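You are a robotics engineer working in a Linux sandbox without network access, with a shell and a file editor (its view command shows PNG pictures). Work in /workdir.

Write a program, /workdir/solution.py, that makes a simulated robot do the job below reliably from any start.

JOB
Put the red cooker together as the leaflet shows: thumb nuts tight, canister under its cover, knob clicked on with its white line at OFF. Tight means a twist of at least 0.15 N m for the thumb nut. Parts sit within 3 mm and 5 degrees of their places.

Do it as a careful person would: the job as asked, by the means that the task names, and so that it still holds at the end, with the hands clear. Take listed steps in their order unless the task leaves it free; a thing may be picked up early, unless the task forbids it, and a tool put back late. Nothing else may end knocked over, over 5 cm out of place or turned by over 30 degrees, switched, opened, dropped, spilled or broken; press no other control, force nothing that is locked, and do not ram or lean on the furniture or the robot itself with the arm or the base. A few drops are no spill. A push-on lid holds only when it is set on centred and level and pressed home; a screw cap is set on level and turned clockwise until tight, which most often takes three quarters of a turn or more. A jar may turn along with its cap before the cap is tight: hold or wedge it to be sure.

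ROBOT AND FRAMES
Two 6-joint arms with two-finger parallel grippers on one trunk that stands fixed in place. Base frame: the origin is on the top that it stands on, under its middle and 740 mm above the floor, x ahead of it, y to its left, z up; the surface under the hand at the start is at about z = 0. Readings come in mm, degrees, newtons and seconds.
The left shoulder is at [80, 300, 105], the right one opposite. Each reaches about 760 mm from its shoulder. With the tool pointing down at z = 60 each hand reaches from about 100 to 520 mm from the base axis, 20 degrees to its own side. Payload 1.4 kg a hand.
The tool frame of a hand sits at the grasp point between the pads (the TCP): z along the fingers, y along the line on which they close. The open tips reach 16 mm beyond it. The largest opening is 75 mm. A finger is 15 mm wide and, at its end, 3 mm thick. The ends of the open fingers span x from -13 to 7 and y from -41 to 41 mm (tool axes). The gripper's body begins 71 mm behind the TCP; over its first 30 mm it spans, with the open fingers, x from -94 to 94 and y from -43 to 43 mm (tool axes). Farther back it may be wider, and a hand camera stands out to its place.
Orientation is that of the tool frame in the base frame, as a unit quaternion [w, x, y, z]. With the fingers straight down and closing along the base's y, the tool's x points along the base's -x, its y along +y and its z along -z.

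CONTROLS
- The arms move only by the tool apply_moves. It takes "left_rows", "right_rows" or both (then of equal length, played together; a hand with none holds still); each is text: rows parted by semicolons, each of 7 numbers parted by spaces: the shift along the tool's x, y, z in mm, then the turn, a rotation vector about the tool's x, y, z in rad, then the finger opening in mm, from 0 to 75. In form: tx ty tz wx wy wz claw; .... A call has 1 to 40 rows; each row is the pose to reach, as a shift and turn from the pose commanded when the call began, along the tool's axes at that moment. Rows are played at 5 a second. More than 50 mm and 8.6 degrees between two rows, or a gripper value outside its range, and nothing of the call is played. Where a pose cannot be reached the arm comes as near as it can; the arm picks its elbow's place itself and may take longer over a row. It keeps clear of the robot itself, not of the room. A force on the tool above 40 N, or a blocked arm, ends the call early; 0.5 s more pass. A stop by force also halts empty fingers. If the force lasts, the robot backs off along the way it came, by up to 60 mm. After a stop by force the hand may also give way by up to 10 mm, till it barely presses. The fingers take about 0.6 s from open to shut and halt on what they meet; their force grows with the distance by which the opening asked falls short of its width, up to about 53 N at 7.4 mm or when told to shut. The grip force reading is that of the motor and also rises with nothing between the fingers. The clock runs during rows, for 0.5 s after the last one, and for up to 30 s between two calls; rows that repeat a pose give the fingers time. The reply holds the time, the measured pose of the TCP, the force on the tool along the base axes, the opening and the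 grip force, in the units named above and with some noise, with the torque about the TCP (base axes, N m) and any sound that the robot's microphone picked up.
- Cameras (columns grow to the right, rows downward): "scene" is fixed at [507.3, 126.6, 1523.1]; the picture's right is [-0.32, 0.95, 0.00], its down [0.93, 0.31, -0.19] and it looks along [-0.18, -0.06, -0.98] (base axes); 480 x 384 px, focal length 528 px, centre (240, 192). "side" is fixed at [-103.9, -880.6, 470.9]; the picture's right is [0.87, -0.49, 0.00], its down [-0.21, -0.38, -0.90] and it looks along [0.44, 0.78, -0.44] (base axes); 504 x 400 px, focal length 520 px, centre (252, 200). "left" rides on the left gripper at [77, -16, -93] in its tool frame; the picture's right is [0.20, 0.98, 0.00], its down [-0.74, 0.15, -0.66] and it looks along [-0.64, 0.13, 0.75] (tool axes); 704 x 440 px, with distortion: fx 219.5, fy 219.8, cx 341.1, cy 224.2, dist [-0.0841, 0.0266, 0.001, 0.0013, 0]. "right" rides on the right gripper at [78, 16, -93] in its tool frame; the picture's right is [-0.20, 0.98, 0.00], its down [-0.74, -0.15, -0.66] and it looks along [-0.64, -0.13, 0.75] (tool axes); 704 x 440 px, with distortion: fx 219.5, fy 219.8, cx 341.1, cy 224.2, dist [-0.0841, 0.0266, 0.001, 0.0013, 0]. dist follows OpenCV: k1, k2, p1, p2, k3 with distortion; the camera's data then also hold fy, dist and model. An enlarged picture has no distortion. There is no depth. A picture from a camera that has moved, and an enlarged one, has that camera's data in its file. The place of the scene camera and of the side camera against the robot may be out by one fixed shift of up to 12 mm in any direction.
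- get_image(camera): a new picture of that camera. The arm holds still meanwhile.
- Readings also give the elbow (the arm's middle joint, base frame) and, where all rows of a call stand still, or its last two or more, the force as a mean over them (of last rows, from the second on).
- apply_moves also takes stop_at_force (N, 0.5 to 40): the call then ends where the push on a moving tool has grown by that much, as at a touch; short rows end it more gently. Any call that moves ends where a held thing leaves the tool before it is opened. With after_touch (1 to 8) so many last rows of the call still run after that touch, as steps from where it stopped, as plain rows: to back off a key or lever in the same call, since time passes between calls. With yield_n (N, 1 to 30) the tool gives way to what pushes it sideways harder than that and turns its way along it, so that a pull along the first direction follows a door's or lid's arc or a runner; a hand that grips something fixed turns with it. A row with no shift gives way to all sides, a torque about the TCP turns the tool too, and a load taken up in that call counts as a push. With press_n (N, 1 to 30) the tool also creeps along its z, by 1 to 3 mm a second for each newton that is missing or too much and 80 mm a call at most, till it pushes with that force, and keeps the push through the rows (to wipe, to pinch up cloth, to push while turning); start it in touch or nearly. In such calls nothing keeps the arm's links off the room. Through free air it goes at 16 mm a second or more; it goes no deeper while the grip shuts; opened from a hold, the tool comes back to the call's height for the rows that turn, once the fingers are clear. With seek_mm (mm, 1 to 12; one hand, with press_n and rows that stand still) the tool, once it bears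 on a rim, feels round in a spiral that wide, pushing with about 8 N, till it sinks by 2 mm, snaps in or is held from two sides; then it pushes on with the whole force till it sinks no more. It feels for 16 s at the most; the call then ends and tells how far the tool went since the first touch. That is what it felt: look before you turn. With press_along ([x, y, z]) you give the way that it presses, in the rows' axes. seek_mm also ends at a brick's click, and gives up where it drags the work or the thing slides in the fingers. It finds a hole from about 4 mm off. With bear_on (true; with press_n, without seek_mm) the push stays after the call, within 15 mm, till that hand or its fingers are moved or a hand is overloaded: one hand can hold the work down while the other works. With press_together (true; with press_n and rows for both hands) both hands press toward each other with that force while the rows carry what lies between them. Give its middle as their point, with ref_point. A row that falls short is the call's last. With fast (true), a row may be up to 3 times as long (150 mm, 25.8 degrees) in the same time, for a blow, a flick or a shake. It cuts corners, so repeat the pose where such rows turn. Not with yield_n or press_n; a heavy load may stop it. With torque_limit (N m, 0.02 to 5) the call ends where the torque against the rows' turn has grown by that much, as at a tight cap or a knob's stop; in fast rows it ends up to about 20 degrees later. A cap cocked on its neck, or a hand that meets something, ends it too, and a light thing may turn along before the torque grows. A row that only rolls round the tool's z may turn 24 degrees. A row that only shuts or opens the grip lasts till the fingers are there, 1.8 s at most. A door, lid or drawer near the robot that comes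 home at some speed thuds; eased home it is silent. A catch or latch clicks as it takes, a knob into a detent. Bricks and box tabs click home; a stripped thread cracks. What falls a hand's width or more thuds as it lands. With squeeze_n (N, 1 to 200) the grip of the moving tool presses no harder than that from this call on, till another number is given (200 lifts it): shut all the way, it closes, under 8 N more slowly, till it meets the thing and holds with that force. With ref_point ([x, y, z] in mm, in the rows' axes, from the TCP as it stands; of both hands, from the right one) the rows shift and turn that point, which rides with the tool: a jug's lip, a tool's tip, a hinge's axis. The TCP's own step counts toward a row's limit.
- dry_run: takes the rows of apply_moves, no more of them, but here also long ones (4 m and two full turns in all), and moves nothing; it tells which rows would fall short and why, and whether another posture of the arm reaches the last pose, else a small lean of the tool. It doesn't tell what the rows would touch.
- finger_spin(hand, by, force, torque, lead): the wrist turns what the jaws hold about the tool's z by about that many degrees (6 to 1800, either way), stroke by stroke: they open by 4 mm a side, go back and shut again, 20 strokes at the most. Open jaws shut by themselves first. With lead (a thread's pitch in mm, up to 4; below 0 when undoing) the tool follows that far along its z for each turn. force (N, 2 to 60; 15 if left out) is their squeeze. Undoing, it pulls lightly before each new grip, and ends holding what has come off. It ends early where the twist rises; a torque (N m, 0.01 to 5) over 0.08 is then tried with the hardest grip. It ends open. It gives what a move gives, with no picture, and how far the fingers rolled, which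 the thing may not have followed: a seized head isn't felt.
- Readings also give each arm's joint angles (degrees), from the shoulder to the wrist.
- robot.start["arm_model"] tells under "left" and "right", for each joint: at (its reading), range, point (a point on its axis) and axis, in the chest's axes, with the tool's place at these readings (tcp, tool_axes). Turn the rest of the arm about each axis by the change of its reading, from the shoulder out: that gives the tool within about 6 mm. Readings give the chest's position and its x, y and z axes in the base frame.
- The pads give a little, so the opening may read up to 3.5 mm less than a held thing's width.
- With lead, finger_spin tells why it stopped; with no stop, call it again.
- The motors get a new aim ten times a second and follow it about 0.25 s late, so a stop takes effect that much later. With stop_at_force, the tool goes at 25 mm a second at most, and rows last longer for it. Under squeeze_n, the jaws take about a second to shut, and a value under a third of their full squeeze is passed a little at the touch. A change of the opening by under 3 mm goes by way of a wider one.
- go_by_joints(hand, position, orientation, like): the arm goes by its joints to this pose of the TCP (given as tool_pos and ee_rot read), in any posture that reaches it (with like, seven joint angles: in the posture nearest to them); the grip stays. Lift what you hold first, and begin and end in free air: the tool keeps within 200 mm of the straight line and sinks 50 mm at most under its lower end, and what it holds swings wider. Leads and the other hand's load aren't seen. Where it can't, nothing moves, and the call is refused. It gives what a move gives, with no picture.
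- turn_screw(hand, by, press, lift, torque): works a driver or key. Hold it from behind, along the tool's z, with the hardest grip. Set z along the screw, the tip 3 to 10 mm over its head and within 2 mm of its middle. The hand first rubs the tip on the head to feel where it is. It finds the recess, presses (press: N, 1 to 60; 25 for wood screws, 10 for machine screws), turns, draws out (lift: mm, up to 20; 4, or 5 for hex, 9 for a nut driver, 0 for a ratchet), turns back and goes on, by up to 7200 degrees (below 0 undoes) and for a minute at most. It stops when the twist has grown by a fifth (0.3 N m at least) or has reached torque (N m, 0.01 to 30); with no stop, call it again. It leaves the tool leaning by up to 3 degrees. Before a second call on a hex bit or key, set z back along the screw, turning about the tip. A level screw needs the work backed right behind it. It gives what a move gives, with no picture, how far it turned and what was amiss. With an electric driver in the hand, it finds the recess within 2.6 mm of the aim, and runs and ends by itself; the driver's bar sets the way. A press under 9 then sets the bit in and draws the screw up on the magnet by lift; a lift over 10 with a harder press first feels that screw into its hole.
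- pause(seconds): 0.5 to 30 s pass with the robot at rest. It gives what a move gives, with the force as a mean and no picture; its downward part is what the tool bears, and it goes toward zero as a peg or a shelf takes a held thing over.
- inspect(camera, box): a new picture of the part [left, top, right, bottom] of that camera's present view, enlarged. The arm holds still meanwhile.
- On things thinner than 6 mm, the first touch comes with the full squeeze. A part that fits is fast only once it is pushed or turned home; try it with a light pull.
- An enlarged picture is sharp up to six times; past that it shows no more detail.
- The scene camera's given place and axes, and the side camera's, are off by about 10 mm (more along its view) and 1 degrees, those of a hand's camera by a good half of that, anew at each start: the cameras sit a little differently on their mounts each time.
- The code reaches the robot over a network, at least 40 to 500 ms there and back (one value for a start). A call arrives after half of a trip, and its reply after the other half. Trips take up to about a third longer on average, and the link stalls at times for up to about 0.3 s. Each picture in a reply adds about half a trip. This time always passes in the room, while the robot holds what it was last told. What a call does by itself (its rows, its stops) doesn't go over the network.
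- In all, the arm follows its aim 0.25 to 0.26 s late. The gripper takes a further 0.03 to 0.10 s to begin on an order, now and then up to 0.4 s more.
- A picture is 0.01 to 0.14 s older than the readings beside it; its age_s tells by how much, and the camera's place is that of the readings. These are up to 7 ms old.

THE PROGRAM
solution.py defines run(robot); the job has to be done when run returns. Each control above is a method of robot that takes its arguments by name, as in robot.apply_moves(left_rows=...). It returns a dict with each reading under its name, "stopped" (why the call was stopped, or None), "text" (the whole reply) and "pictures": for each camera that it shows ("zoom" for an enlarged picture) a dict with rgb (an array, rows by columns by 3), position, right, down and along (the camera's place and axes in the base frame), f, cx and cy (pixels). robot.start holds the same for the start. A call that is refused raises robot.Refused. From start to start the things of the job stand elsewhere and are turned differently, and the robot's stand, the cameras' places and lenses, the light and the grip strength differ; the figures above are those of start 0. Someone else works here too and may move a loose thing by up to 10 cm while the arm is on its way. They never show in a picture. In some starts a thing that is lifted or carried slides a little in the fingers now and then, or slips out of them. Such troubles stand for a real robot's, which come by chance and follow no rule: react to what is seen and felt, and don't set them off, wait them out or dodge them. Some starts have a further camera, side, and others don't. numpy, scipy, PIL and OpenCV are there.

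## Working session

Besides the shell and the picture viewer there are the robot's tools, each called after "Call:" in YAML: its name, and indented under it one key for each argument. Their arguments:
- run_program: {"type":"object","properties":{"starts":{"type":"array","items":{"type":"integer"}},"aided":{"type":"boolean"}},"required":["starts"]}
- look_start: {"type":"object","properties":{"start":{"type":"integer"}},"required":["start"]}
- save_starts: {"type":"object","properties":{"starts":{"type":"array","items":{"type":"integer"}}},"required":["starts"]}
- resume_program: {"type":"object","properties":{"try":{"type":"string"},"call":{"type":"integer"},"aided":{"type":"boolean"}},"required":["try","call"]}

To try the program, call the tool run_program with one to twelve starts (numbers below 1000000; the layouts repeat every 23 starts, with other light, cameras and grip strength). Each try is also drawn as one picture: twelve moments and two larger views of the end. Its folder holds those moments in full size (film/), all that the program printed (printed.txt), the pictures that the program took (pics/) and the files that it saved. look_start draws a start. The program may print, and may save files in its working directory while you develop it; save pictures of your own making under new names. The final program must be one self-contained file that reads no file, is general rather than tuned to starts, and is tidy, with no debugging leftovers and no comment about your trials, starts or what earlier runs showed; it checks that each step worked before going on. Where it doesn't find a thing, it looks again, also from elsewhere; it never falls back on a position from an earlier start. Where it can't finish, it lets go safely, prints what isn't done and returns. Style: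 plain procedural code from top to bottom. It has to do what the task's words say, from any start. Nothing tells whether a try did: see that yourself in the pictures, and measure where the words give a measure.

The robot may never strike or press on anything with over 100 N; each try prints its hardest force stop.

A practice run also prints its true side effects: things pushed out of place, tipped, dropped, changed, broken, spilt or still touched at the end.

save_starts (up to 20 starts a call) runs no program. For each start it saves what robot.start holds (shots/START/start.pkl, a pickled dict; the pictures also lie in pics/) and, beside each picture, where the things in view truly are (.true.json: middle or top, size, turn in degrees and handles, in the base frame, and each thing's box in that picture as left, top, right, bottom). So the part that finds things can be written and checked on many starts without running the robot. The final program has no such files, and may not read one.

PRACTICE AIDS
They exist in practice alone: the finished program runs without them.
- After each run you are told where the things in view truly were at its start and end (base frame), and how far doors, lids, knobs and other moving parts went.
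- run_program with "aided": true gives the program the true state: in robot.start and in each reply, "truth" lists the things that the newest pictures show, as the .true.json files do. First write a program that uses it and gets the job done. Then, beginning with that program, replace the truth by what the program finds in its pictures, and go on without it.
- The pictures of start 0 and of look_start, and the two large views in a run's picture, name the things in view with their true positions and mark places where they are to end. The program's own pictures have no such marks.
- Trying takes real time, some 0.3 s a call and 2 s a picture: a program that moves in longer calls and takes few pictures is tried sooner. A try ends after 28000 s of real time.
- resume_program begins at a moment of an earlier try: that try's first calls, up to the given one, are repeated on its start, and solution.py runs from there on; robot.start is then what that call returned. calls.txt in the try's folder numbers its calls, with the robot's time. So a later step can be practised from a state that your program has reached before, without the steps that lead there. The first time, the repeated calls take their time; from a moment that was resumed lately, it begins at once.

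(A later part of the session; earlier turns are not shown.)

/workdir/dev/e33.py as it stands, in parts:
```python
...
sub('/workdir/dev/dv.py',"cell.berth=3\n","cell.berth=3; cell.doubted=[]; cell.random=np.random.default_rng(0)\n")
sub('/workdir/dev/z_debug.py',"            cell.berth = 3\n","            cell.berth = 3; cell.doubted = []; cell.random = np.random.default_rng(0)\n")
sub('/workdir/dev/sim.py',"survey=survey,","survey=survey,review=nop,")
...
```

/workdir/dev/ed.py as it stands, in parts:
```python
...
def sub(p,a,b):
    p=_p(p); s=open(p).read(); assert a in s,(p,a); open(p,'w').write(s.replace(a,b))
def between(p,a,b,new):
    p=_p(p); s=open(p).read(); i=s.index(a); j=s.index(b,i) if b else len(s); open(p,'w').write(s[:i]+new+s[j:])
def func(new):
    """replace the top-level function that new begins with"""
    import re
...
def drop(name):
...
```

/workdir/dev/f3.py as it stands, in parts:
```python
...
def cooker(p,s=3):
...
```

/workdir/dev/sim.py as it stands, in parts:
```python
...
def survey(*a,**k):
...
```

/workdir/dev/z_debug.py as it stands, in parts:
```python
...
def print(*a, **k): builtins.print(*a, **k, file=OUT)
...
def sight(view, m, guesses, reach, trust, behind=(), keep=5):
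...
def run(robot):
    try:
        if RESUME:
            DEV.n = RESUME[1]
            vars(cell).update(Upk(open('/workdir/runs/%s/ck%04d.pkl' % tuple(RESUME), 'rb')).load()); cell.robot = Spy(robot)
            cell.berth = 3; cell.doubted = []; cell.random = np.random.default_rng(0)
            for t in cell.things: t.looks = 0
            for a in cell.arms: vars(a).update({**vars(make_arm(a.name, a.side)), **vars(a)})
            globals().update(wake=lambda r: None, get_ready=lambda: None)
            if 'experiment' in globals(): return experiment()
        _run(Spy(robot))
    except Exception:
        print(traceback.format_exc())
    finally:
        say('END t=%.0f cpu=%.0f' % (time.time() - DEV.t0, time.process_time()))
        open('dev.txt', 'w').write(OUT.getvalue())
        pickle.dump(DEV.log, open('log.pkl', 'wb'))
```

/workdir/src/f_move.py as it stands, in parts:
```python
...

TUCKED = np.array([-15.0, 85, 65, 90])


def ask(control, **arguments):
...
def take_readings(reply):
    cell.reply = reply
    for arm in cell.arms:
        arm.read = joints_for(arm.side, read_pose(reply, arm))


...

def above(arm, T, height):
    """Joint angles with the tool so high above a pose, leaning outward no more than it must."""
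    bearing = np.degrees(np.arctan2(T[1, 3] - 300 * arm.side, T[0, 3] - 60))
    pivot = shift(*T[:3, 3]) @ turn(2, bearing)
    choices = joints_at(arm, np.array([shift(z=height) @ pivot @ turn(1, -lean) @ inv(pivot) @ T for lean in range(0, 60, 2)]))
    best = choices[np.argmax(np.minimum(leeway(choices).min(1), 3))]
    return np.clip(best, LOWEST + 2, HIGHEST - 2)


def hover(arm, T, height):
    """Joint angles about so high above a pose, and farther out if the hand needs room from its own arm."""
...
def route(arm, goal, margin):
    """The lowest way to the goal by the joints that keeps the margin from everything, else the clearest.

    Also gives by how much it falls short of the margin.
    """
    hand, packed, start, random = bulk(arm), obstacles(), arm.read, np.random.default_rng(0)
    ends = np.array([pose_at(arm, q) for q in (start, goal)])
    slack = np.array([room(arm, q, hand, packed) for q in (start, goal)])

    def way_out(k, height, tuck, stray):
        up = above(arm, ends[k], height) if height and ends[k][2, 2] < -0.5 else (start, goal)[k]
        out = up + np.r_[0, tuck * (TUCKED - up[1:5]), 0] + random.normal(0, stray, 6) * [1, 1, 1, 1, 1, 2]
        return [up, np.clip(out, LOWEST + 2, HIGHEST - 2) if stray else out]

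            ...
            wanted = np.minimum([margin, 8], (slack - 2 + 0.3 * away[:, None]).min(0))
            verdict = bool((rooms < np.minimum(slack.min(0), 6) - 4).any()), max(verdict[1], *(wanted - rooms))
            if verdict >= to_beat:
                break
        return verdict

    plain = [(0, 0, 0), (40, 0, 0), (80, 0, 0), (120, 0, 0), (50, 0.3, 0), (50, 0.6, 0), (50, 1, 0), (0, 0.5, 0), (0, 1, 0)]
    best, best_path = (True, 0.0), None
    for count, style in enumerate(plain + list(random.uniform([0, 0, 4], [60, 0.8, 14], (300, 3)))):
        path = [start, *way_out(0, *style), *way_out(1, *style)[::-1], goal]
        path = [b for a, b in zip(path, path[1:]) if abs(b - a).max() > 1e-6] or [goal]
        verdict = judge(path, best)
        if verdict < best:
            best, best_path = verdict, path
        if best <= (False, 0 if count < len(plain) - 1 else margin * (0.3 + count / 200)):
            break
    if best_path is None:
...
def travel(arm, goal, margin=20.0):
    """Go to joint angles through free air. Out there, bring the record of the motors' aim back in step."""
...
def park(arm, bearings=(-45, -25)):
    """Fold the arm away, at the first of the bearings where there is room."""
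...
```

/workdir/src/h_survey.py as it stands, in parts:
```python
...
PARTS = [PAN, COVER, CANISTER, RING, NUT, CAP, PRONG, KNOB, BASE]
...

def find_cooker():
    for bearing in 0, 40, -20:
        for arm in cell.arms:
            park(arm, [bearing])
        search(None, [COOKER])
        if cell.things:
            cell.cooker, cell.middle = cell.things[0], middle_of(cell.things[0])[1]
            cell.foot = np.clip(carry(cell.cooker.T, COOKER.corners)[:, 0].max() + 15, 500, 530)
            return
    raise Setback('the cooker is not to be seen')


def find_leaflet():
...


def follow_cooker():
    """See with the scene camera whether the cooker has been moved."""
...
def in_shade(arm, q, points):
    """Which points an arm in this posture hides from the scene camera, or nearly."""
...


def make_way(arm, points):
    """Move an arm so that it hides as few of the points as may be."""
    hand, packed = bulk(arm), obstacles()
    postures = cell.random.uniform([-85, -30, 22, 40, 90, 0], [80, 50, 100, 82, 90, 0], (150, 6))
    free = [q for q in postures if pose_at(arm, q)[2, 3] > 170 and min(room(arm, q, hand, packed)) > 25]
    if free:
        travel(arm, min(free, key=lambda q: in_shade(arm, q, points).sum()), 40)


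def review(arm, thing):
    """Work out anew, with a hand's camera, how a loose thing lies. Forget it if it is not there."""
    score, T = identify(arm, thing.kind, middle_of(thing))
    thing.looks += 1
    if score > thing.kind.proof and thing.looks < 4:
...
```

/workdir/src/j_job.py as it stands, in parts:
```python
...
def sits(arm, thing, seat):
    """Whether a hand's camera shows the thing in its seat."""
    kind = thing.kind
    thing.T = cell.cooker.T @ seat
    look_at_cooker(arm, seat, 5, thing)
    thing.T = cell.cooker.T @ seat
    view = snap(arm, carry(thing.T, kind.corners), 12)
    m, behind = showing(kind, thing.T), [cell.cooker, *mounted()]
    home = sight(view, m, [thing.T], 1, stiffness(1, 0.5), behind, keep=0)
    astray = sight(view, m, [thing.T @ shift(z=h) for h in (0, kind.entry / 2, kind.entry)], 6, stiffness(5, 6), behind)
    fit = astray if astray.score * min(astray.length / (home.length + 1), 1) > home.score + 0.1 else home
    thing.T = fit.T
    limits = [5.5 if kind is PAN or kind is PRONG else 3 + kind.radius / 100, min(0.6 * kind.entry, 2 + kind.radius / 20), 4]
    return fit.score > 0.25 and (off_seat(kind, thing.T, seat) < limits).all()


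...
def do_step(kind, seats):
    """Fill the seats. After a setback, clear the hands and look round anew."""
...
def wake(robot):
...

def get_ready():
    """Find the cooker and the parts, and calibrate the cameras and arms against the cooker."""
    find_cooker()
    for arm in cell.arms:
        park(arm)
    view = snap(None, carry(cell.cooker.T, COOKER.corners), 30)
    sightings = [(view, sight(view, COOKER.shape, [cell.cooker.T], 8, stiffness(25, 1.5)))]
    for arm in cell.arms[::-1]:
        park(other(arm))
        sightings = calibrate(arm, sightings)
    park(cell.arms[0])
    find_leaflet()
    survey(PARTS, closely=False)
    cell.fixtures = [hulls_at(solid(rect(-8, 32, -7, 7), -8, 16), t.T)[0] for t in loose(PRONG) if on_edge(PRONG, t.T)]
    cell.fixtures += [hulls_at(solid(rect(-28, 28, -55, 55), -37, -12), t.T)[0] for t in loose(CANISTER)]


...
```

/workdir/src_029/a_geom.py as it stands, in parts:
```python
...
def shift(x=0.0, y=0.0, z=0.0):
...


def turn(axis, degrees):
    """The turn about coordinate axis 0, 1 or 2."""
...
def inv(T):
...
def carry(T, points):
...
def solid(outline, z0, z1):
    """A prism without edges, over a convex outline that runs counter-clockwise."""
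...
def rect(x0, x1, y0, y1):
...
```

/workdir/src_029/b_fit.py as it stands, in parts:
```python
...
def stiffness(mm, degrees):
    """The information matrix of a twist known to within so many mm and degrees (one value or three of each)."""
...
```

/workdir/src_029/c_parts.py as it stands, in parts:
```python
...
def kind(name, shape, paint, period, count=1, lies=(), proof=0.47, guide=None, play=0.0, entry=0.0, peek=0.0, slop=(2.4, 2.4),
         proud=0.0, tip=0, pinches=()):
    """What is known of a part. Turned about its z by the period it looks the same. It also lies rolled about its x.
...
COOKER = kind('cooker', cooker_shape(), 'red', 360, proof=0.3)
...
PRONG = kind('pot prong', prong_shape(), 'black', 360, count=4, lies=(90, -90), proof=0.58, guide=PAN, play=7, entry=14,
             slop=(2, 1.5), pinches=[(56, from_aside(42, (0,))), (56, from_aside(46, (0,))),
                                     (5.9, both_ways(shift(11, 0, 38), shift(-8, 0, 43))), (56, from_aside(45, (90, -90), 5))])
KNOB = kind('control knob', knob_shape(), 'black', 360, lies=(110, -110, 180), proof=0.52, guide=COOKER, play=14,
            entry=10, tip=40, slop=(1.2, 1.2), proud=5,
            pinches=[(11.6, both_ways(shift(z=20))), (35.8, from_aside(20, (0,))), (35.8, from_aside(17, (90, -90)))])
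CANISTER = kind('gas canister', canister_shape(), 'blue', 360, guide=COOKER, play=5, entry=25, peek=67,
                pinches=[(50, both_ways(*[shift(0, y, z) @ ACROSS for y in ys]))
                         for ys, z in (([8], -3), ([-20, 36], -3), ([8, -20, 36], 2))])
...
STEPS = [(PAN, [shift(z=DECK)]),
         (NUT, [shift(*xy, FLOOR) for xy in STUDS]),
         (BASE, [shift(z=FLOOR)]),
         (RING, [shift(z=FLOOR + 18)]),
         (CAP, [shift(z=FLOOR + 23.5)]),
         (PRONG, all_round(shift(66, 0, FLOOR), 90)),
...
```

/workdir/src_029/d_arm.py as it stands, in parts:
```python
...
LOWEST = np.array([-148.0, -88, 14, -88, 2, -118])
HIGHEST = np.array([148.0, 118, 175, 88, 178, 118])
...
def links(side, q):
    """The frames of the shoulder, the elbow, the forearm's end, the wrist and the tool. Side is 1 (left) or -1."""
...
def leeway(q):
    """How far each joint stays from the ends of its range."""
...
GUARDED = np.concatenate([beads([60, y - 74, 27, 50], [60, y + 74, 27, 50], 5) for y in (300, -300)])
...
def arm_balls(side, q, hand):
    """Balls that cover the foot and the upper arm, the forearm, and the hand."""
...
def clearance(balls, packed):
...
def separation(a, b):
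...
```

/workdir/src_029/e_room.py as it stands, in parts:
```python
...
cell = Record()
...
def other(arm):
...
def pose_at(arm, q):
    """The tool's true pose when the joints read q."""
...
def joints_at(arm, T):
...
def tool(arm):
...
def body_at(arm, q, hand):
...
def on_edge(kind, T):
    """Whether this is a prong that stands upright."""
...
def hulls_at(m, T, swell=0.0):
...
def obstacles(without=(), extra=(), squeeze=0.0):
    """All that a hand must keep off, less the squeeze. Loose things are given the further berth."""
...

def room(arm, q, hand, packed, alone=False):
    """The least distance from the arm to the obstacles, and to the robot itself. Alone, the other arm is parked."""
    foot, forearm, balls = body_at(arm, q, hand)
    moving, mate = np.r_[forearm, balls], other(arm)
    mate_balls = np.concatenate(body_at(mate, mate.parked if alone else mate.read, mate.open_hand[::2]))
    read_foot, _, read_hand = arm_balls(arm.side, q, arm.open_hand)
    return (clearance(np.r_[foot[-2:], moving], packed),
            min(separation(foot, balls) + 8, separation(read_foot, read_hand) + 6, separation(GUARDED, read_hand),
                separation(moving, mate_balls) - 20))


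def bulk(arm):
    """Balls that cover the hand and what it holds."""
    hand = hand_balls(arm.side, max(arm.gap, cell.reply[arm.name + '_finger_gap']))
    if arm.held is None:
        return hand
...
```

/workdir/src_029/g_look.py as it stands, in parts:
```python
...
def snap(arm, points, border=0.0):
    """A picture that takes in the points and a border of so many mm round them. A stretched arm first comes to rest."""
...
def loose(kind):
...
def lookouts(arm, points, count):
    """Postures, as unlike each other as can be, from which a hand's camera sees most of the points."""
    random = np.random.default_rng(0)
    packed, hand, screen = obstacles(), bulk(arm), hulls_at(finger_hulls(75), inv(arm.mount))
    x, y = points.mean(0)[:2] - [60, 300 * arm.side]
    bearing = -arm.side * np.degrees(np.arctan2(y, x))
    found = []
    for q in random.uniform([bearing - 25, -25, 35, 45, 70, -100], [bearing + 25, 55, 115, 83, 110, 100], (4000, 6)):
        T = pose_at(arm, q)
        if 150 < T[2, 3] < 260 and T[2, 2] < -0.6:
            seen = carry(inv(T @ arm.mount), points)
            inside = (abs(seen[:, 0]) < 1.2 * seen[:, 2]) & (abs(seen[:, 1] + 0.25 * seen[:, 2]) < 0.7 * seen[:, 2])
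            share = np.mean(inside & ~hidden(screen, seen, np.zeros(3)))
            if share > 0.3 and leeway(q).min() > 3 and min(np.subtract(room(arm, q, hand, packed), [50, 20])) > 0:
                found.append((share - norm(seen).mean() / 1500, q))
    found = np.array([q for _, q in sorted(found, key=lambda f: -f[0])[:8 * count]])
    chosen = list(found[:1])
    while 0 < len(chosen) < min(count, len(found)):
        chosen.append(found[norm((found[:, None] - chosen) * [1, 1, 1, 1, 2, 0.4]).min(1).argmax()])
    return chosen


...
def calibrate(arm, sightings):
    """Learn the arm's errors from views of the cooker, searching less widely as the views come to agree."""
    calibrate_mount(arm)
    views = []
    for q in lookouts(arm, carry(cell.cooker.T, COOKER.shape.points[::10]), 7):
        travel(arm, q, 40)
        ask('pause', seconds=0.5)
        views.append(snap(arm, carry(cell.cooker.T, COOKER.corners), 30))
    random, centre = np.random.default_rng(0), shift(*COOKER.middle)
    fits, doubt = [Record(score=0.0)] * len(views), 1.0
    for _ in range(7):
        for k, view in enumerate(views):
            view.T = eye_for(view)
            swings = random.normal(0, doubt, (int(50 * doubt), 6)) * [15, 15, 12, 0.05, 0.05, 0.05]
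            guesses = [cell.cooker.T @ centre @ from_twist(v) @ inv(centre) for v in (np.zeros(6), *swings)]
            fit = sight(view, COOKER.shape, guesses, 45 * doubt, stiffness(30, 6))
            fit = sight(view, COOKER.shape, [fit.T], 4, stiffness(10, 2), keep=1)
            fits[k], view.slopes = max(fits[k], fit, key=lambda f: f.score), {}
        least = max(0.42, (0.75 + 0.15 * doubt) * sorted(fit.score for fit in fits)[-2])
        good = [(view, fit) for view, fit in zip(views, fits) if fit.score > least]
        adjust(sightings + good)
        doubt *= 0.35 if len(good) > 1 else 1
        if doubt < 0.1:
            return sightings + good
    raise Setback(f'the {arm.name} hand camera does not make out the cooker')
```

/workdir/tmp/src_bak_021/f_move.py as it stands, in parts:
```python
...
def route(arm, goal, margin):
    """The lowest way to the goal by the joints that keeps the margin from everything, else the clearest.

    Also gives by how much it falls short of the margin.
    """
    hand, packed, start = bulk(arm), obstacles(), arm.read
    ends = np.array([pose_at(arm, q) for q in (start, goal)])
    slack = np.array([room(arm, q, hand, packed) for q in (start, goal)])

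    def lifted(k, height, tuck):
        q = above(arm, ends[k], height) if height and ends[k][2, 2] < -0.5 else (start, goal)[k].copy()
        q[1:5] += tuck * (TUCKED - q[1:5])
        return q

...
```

```bash
cd /workdir/dev; cp -r ../src ../src_030; cat > e34.py <<'E'
from ed import *
func('''
def room(arm, q, hand, packed, alone=False):
    """The least distance from the arm to the obstacles, and to the robot itself. Alone, the other arm is parked.

    The wrist also has to stay well before the shoulder's upright axis, where the arm would flip round.
    """
    foot, forearm, balls = body_at(arm, q, hand)
    moving, mate = np.r_[forearm, balls], other(arm)
    mate_balls = np.concatenate(body_at(mate, mate.parked if alone else mate.read, mate.open_hand[::2]))
    read_foot, _, read_hand = arm_balls(arm.side, q, arm.open_hand)
    shoulder, _, _, wrist, _ = links(arm.side, q)
    return (clearance(np.r_[foot[-2:], moving], packed),
            min(separation(foot, balls) + 8, separation(read_foot, read_hand) + 6, separation(GUARDED, read_hand),
                separation(moving, mate_balls) - 20, (inv(shoulder) @ wrist)[0, 3] - 45))
''')
func('''
def make_way(arm, points):
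    """Move an arm so that it hides as few of the points as may be, without crossing the other."""
    hand, packed = bulk(arm), obstacles()

    def free(q):
        T = pose_at(arm, q)
        return T[2, 3] > 170 and arm.side * (T - tool(other(arm)))[1, 3] > 150 and min(room(arm, q, hand, packed)) > 30

    postures = list(filter(free, cell.random.uniform([-85, -30, 25, 40, 90, 0], [80, 50, 100, 82, 90, 0], (200, 6))))
    if postures:
        travel(arm, min(postures, key=lambda q: in_shade(arm, q, points).sum()), 40)
''')
func('''
def above(arm, T, height):
    """Joint angles with the tool so high above a pose, leaning outward no more than it must to keep the elbow bent."""
    bearing = np.degrees(np.arctan2(T[1, 3] - 300 * arm.side, T[0, 3] - 60))
    pivot = shift(*T[:3, 3]) @ turn(2, bearing)
    choices = joints_at(arm, shift(z=height) @ pivot @ OUTWARD @ inv(pivot) @ T)
    kept = np.clip(leeway(joints_at(arm, T))[2] - 4, 0, 15)
    best = choices[np.argmax(np.minimum((leeway(choices) - [0, 0, kept, 0, 0, 0]).min(1), 3))]
    return np.clip(best, LOWEST + 2, HIGHEST - 2)
''')
sub('f',"TUCKED = np.array([-15.0, 85, 65, 90])\n","TUCKED = np.array([-15.0, 85, 65, 90])\nOUTWARD = np.array([turn(1, -lean) for lean in np.arange(0, 60, 0.5)])\n")
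sub('j',"min(0.6 * kind.entry, 2 + kind.radius / 20), 4]","min(0.6 * kind.entry, 2 + kind.radius / 20),\n              4 if kind is KNOB else 8]")
sub('h',"""def find_cooker():
""","""def find_cooker():
    cell.things, cell.cooker = [], None
""")
between('j',"def get_ready():",None,'''def get_bearings():
    """Find the cooker, and calibrate the cameras and arms against it."""
    find_cooker()
    for arm in cell.arms:
        park(arm)
    view = snap(None, carry(cell.cooker.T, COOKER.corners), 30)
    sightings = [(view, sight(view, COOKER.shape, [cell.cooker.T], 8, stiffness(25, 1.5)))]
    for arm in cell.arms[::-1]:
        park(other(arm))
        sightings = calibrate(arm, sightings)
    park(cell.arms[0])
    find_leaflet()


def take_stock():
    """Find the parts, and note the stands that hold the prongs and the canister."""
    survey(PARTS, closely=False)
    cell.fixtures = [hulls_at(solid(rect(-8, 32, -7, 7), -8, 16), t.T)[0] for t in loose(PRONG) if on_edge(PRONG, t.T)]
    cell.fixtures += [hulls_at(solid(rect(-28, 28, -55, 55), -37, -12), t.T)[0] for t in loose(CANISTER)]


def park_both():
    for arm in cell.arms:
        park(arm)


def persist(action):
    """Do something, again if need be. False if it never works out."""
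    for _ in range(4):
        try:
            action()
            return True
        except Setback as setback:
            print(f'Setback: {setback}.')
    return False


def run(robot):
    wake(robot)
    todo = list(STEPS)
    if persist(get_bearings) and persist(take_stock):
        while todo and do_step(*todo[0]):
            todo.pop(0)
    if todo:
        persist(clear_hands)
    persist(park_both)
    print('Not fitted: ' + ', '.join(kind.name for kind, _ in todo) + '.' if todo else 'The cooker is put together.')
''')
drop('park_both')
open('/workdir/src/f_move.py','a').write('''

def park_both():
    for arm in cell.arms:
        park(arm)
''')
sub('j',"""    for arm in cell.arms:
        park(arm)
    view = snap(None""","""    park_both()
    view = snap(None""")
sub('h',"""    for arm in cell.arms:
        park(arm)
    follow_cooker()""","""    park_both()
    follow_cooker()""")
sub('g',"    random = np.random.default_rng(0)\n","")
sub('g',"for q in random.uniform(","for q in cell.random.uniform(")
sub('g',"    random, centre = np.random.default_rng(0), shift(*COOKER.middle)\n    fits, doubt = [Record(score=0.0)] * len(views), 1.0\n","    fits, doubt, centre = [Record(score=0.0)] * len(views), 1.0, shift(*COOKER.middle)\n")
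sub('g',"swings = random.normal","swings = cell.random.normal")
sub('f',"    hand, packed, start, random = bulk(arm), obstacles(), arm.read, np.random.default_rng(0)","    hand, packed, start = bulk(arm), obstacles(), arm.read")
sub('f',"+ random.normal(0, stray","+ cell.random.normal(0, stray")
sub('f',"list(random.uniform(","list(cell.random.uniform(")
sub('/workdir/dev/z_debug.py',"get_ready=lambda: None","get_bearings=lambda: None, take_stock=lambda: None")
E
python3 e34.py; grep -n "random" ../src/*.py | cut -c1-150; (timeout 560 python3 sim.py 5 0 1 2 3 4 5 6 7 8 9 10 > ../tmp/s1.txt &  timeout 560 python3 sim.py 6 11 12 13 14 15 16 17 18 19 20 21 22 > ../tmp/s2.txt; wait); cat ../tmp/s1.txt ../tmp/s2.txt
```

```text
../src/f_move.py:164:        out = up + np.r_[0, tuck * (TUCKED - up[1:5]), 0] + cell.random.normal(0, stray, 6) * [1, 1, 1, 1, 1, 2]
../src/f_move.py:179:    for count, style in enumerate(plain + list(cell.random.uniform([0, 0, 4], [60, 0.8, 14], (300, 3)))):
../src/g_look.py:159:    for q in cell.random.uniform([bearing - 25, -25, 35, 45, 70, -100], [bearing + 25, 55, 115, 83, 110, 100], (4000, 6)):
../src/g_look.py:198:            swings = cell.random.normal(0, doubt, (int(50 * doubt), 6)) * [15, 15, 12, 0.05, 0.05, 0.05]
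../src/h_survey.py:175:    postures = list(filter(free, cell.random.uniform([-85, -30, 25, 40, 90, 0], [80, 50, 100, 82, 90, 0], (200, 6))))
../src/h_survey.py:194:    for q in cell.random.permutation(lookouts(arm, carry(thing.T, thing.kind.corners), 3))[:1]:
../src/h_survey.py:216:            for q in postures + cell.random.uniform(-1, 1, (6, 6)) * [15, 3, 3, 0, 5, 5]:
../src/j_job.py:495:    cell.berth, cell.random = BERTH, np.random.default_rng(0)
0 32s pan:L1/0 nut:R1/25 s105 nut:R1/25 s90 base:L0/5 ring:L0/10 cap:L1/0 pron:L5/-20 pron:R1/20 pron:L3/15 pron:R1/20 pron:R1/20 ~knob:R3/0 knob:R0/5 cani:R2/5 cove:R0/10
1 45s pan:L1/5 ~nut:R2/10 nut:L0/10 s150 ~nut:R2/10 nut:L0/10 s150 base:L0/5 ring:L0/10 cap:L0/10 pron:L3/0 pron:L1/10 pron:L3/10 pron:L1/15 pron:L1/5 ~knob:R4/-5 knob:L1/5 cani:L2/15 cove:L3/30
2 69s pan:L1/5 nut:R0/15 s150 ~nut:R10/-55 nut:L0/10 s150 base:L0/5 ring:R0/15 cap:L0/10 pron:R1/15 pron:R1/15 pron:R2/30 pron:R4/35 knob:R0/5 cani:R3/5 cove:R0/5
3 26s pan:L1/0 nut:R0/10 s150 nut:R1/25 s150 base:L0/10 ring:L0/10 cap:L0/5 pron:R1/5 pron:R1/5 pron:R1/15 pron:R2/20 knob:R3/10 cani:R5/15 cove:R2/25
4 27s pan:L1/5 nut:R2/35 s75 ~nut:R2/5 nut:L0/10 s150 base:L0/10 ring:L0/5 cap:L0/10 pron:L3/10 pron:L1/25 pron:L3/15 pron:R4/35 pron:L1/15 knob:R1/10 cani:R2/15 cove:R1/20
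5 32s pan:L2/25 nut:R0/10 s150 nut:R1/20 s90 base:L0/10 ring:L0/10 cap:L0/10 pron:R1/10 pron:R1/5 pron:R1/20 pron:R2/20 knob:R3/-20 ~cani:R4/10 cani:L2/15 cove:R5/35
6 32s pan:L1/0 nut:R0/20 s135 nut:R1/25 s120 base:L0/10 ring:L0/5 cap:L1/-10 pron:R1/15 pron:R2/15 pron:L3/15 pron:R1/15 pron:L5/30 ~knob:R2/5 knob:R0/5 cani:R2/5 cove:R0/5
7 35s pan:L1/0 nut:L2/35 s150 ~nut:R2/5 nut:L0/5 s150 base:L0/5 ring:L0/10 cap:L4/-25 pron:L1/5 pron:L1/5 pron:L1/10 pron:L3/5 ~knob:R2/5 knob:L0/5 cani:L2/5 cove:L3/30
8 27s pan:L1/5 nut:R0/10 s150 nut:R0/20 s150 base:L0/10 ring:L0/10 cap:L0/5 pron:R1/10 pron:R1/5 pron:R1/15 pron:R1/5 ~knob:R3/5 knob:R1/20 ~cani:R4/10 cani:L2/5 cove:R2/25
9 23s pan:L1/0 nut:R0/15 s150 ~nut:R7/40 nut:R0/10 s150 base:L0/15 ring:R0/10 cap:R0/10 pron:R1/20 pron:R1/5 pron:R1/20 pron:R1/5 knob:R1/0 cani:R3/5 cove:R0/5
10 21s pan:L1/20 nut:R1/25 s90 nut:R3/35 s90 base:L0/10 ring:L0/-5 cap:L0/10 pron:L4/20 pron:R2/25 pron:R3/25 pron:L3/15 pron:L2/25 knob:R2/0 cani:R3/5 cove:R0/10
11 54s pan:L1/5 ~nut:R2/10 nut:L0/10 s150 ~nut:R2/10 nut:L0/10 s150 base:L0/10 ring:L0/10 cap:L0/0 pron:L4/20 pron:L2/25 pron:R4/35 pron:L4/5 ~knob:R3/0 knob:R0/5 cani:R4/15 cove:R1/25
12 42s pan:L2/0 nut:R0/20 s105 ~nut:R11/70 nut:L0/10 s150 base:L0/0 ring:L0/10 cap:L0/10 pron:R1/15 pron:R1/15 pron:L3/15 pron:L3/5 pron:R1/15 pron:R1/15 knob:R0/5 cani:R3/5 cove:R0/5
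13 46s pan:L1/0 nut:R2/35 s75 ~nut:R3/25 nut:L0/10 s150 base:L0/10 ring:L0/5 cap:L0/5 pron:L1/15 pron:L2/-5 pron:L3/5 pron:L2/35 pron:L2/25 knob:R3/-10 cani:R3/15 cove:R1/20
14 48s pan:L1/15 nut:R0/15 s120 nut:R1/20 s105 base:L0/10 ~ring:L7/-25 ring:L0/10 cap:L0/10 pron:R1/15 pron:L3/5 pron:R1/15 pron:R5/30 pron:R1/15 knob:R1/5 cani:R2/5 cove:R0/5
15 30s pan:L1/0 nut:R2/35 s75 nut:R2/35 s75 base:L0/5 ring:L0/0 cap:L0/10 pron:L3/15 pron:L3/35 pron:L3/15 pron:R2/30 pron:L1/25 ~knob:R4/-15 knob:L0/10 cani:R2/15 cove:R1/25
16 28s pan:L1/15 nut:R0/20 s90 nut:R1/25 s90 base:L0/10 ring:L0/0 cap:L4/-15 pron:R1/20 pron:L3/5 pron:R2/20 pron:R6/35 pron:R1/20 knob:R1/5 cani:R2/5 cove:R0/10
17 41s pan:L1/0 nut:R2/35 s120 ~nut:R9/65 nut:L0/5 s150 base:L0/10 ring:L0/10 cap:L0/10 pron:R2/25 pron:L4/20 pron:R2/20 pron:R2/20 pron:L6/-20 knob:R0/5 cani:R3/10 cove:R0/15
18 22s pan:L1/0 nut:L2/35 s150 ~nut:R2/20 nut:L0/10 s150 base:L0/10 ring:L1/0 cap:L1/-10 pron:L2/0 pron:L1/5 pron:L1/10 pron:L3/0 knob:R1/25 cani:L2/15 cove:L2/30
19 28s pan:L1/0 nut:R3/35 s60 ~nut:R2/10 nut:L0/10 s150 base:L0/0 ring:L0/5 cap:L2/-10 pron:L3/5 pron:L1/15 pron:L2/35 pron:L3/15 pron:L1/25 knob:R2/5 cani:R3/15 cove:R1/20
20 32s pan:L1/0 nut:R2/30 s60 ~nut:R2/5 nut:L0/5 s150 base:L3/35 ring:L0/5 cap:L3/-5 pron:L1/15 pron:L3/5 pron:L2/30 pron:L3/10 pron:L1/25 knob:R1/5 cani:R3/10 cove:R0/15
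21 31s pan:L1/0 nut:R2/35 s75 ~nut:R2/5 nut:L0/10 s150 base:L0/0 ring:L0/5 cap:L0/10 pron:L3/15 pron:L3/5 pron:L2/35 pron:L2/25 knob:R1/5 cani:R2/15 cove:R0/15
22 30s pan:L1/0 nut:R2/35 s60 ~nut:R2/5 nut:L0/10 s150 base:L0/5 ring:L0/10 cap:L1/-15 pron:L1/15 pron:L3/-5 pron:L1/25 pron:R3/35 pron:L3/5 ~knob:R3/5 knob:R0/5 cani:R2/15 cove:R1/20
```

```bash
cd /workdir && cat build.sh && ./build.sh && wc -l src/*.py solution.py && ls runs | tail -30
```

```text
#!/bin/bash
# build.sh final | build.sh [run call [experiment.py]]
cd /workdir; cat src/[a-y]_*.py > solution.py
[ "$1" = final ] && exit
cat dev/z_debug.py >> solution.py
if [ -n "$2" ]; then echo "RESUME = ('$1', $2)" >> solution.py; else echo "RESUME = None" >> solution.py; fi
[ -n "$ONLY" ] && echo "STEPS[:] = [s for s in STEPS if s[0].name.split()[-1] in '$ONLY'.split()]" >> solution.py
[ -n "$3" ] && cat dev/xl.py dev/$3 >> solution.py
python3 -c "import solution"
   209 src/a_geom.py
   122 src/b_fit.py
   157 src/c_parts.py
   109 src/d_arm.py
   121 src/e_room.py
   214 src/f_move.py
   209 src/g_look.py
   221 src/h_survey.py
   179 src/i_plan.py
   544 src/j_job.py
  2187 solution.py
  4272 total
027_start82
027_start84
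027_start85
027_start87
027_start89
028_start55
029_start100
029_start104
029_start108
029_start109
029_start111
029_start55
029_start75
029_start79
029_start84
029_start91
029_start94
029_start97
030_start100
030_start115
030_start116
030_start122
030_start126
030_start129
030_start133
030_start135
030_start136
030_start55
030_start94
030_start97
```

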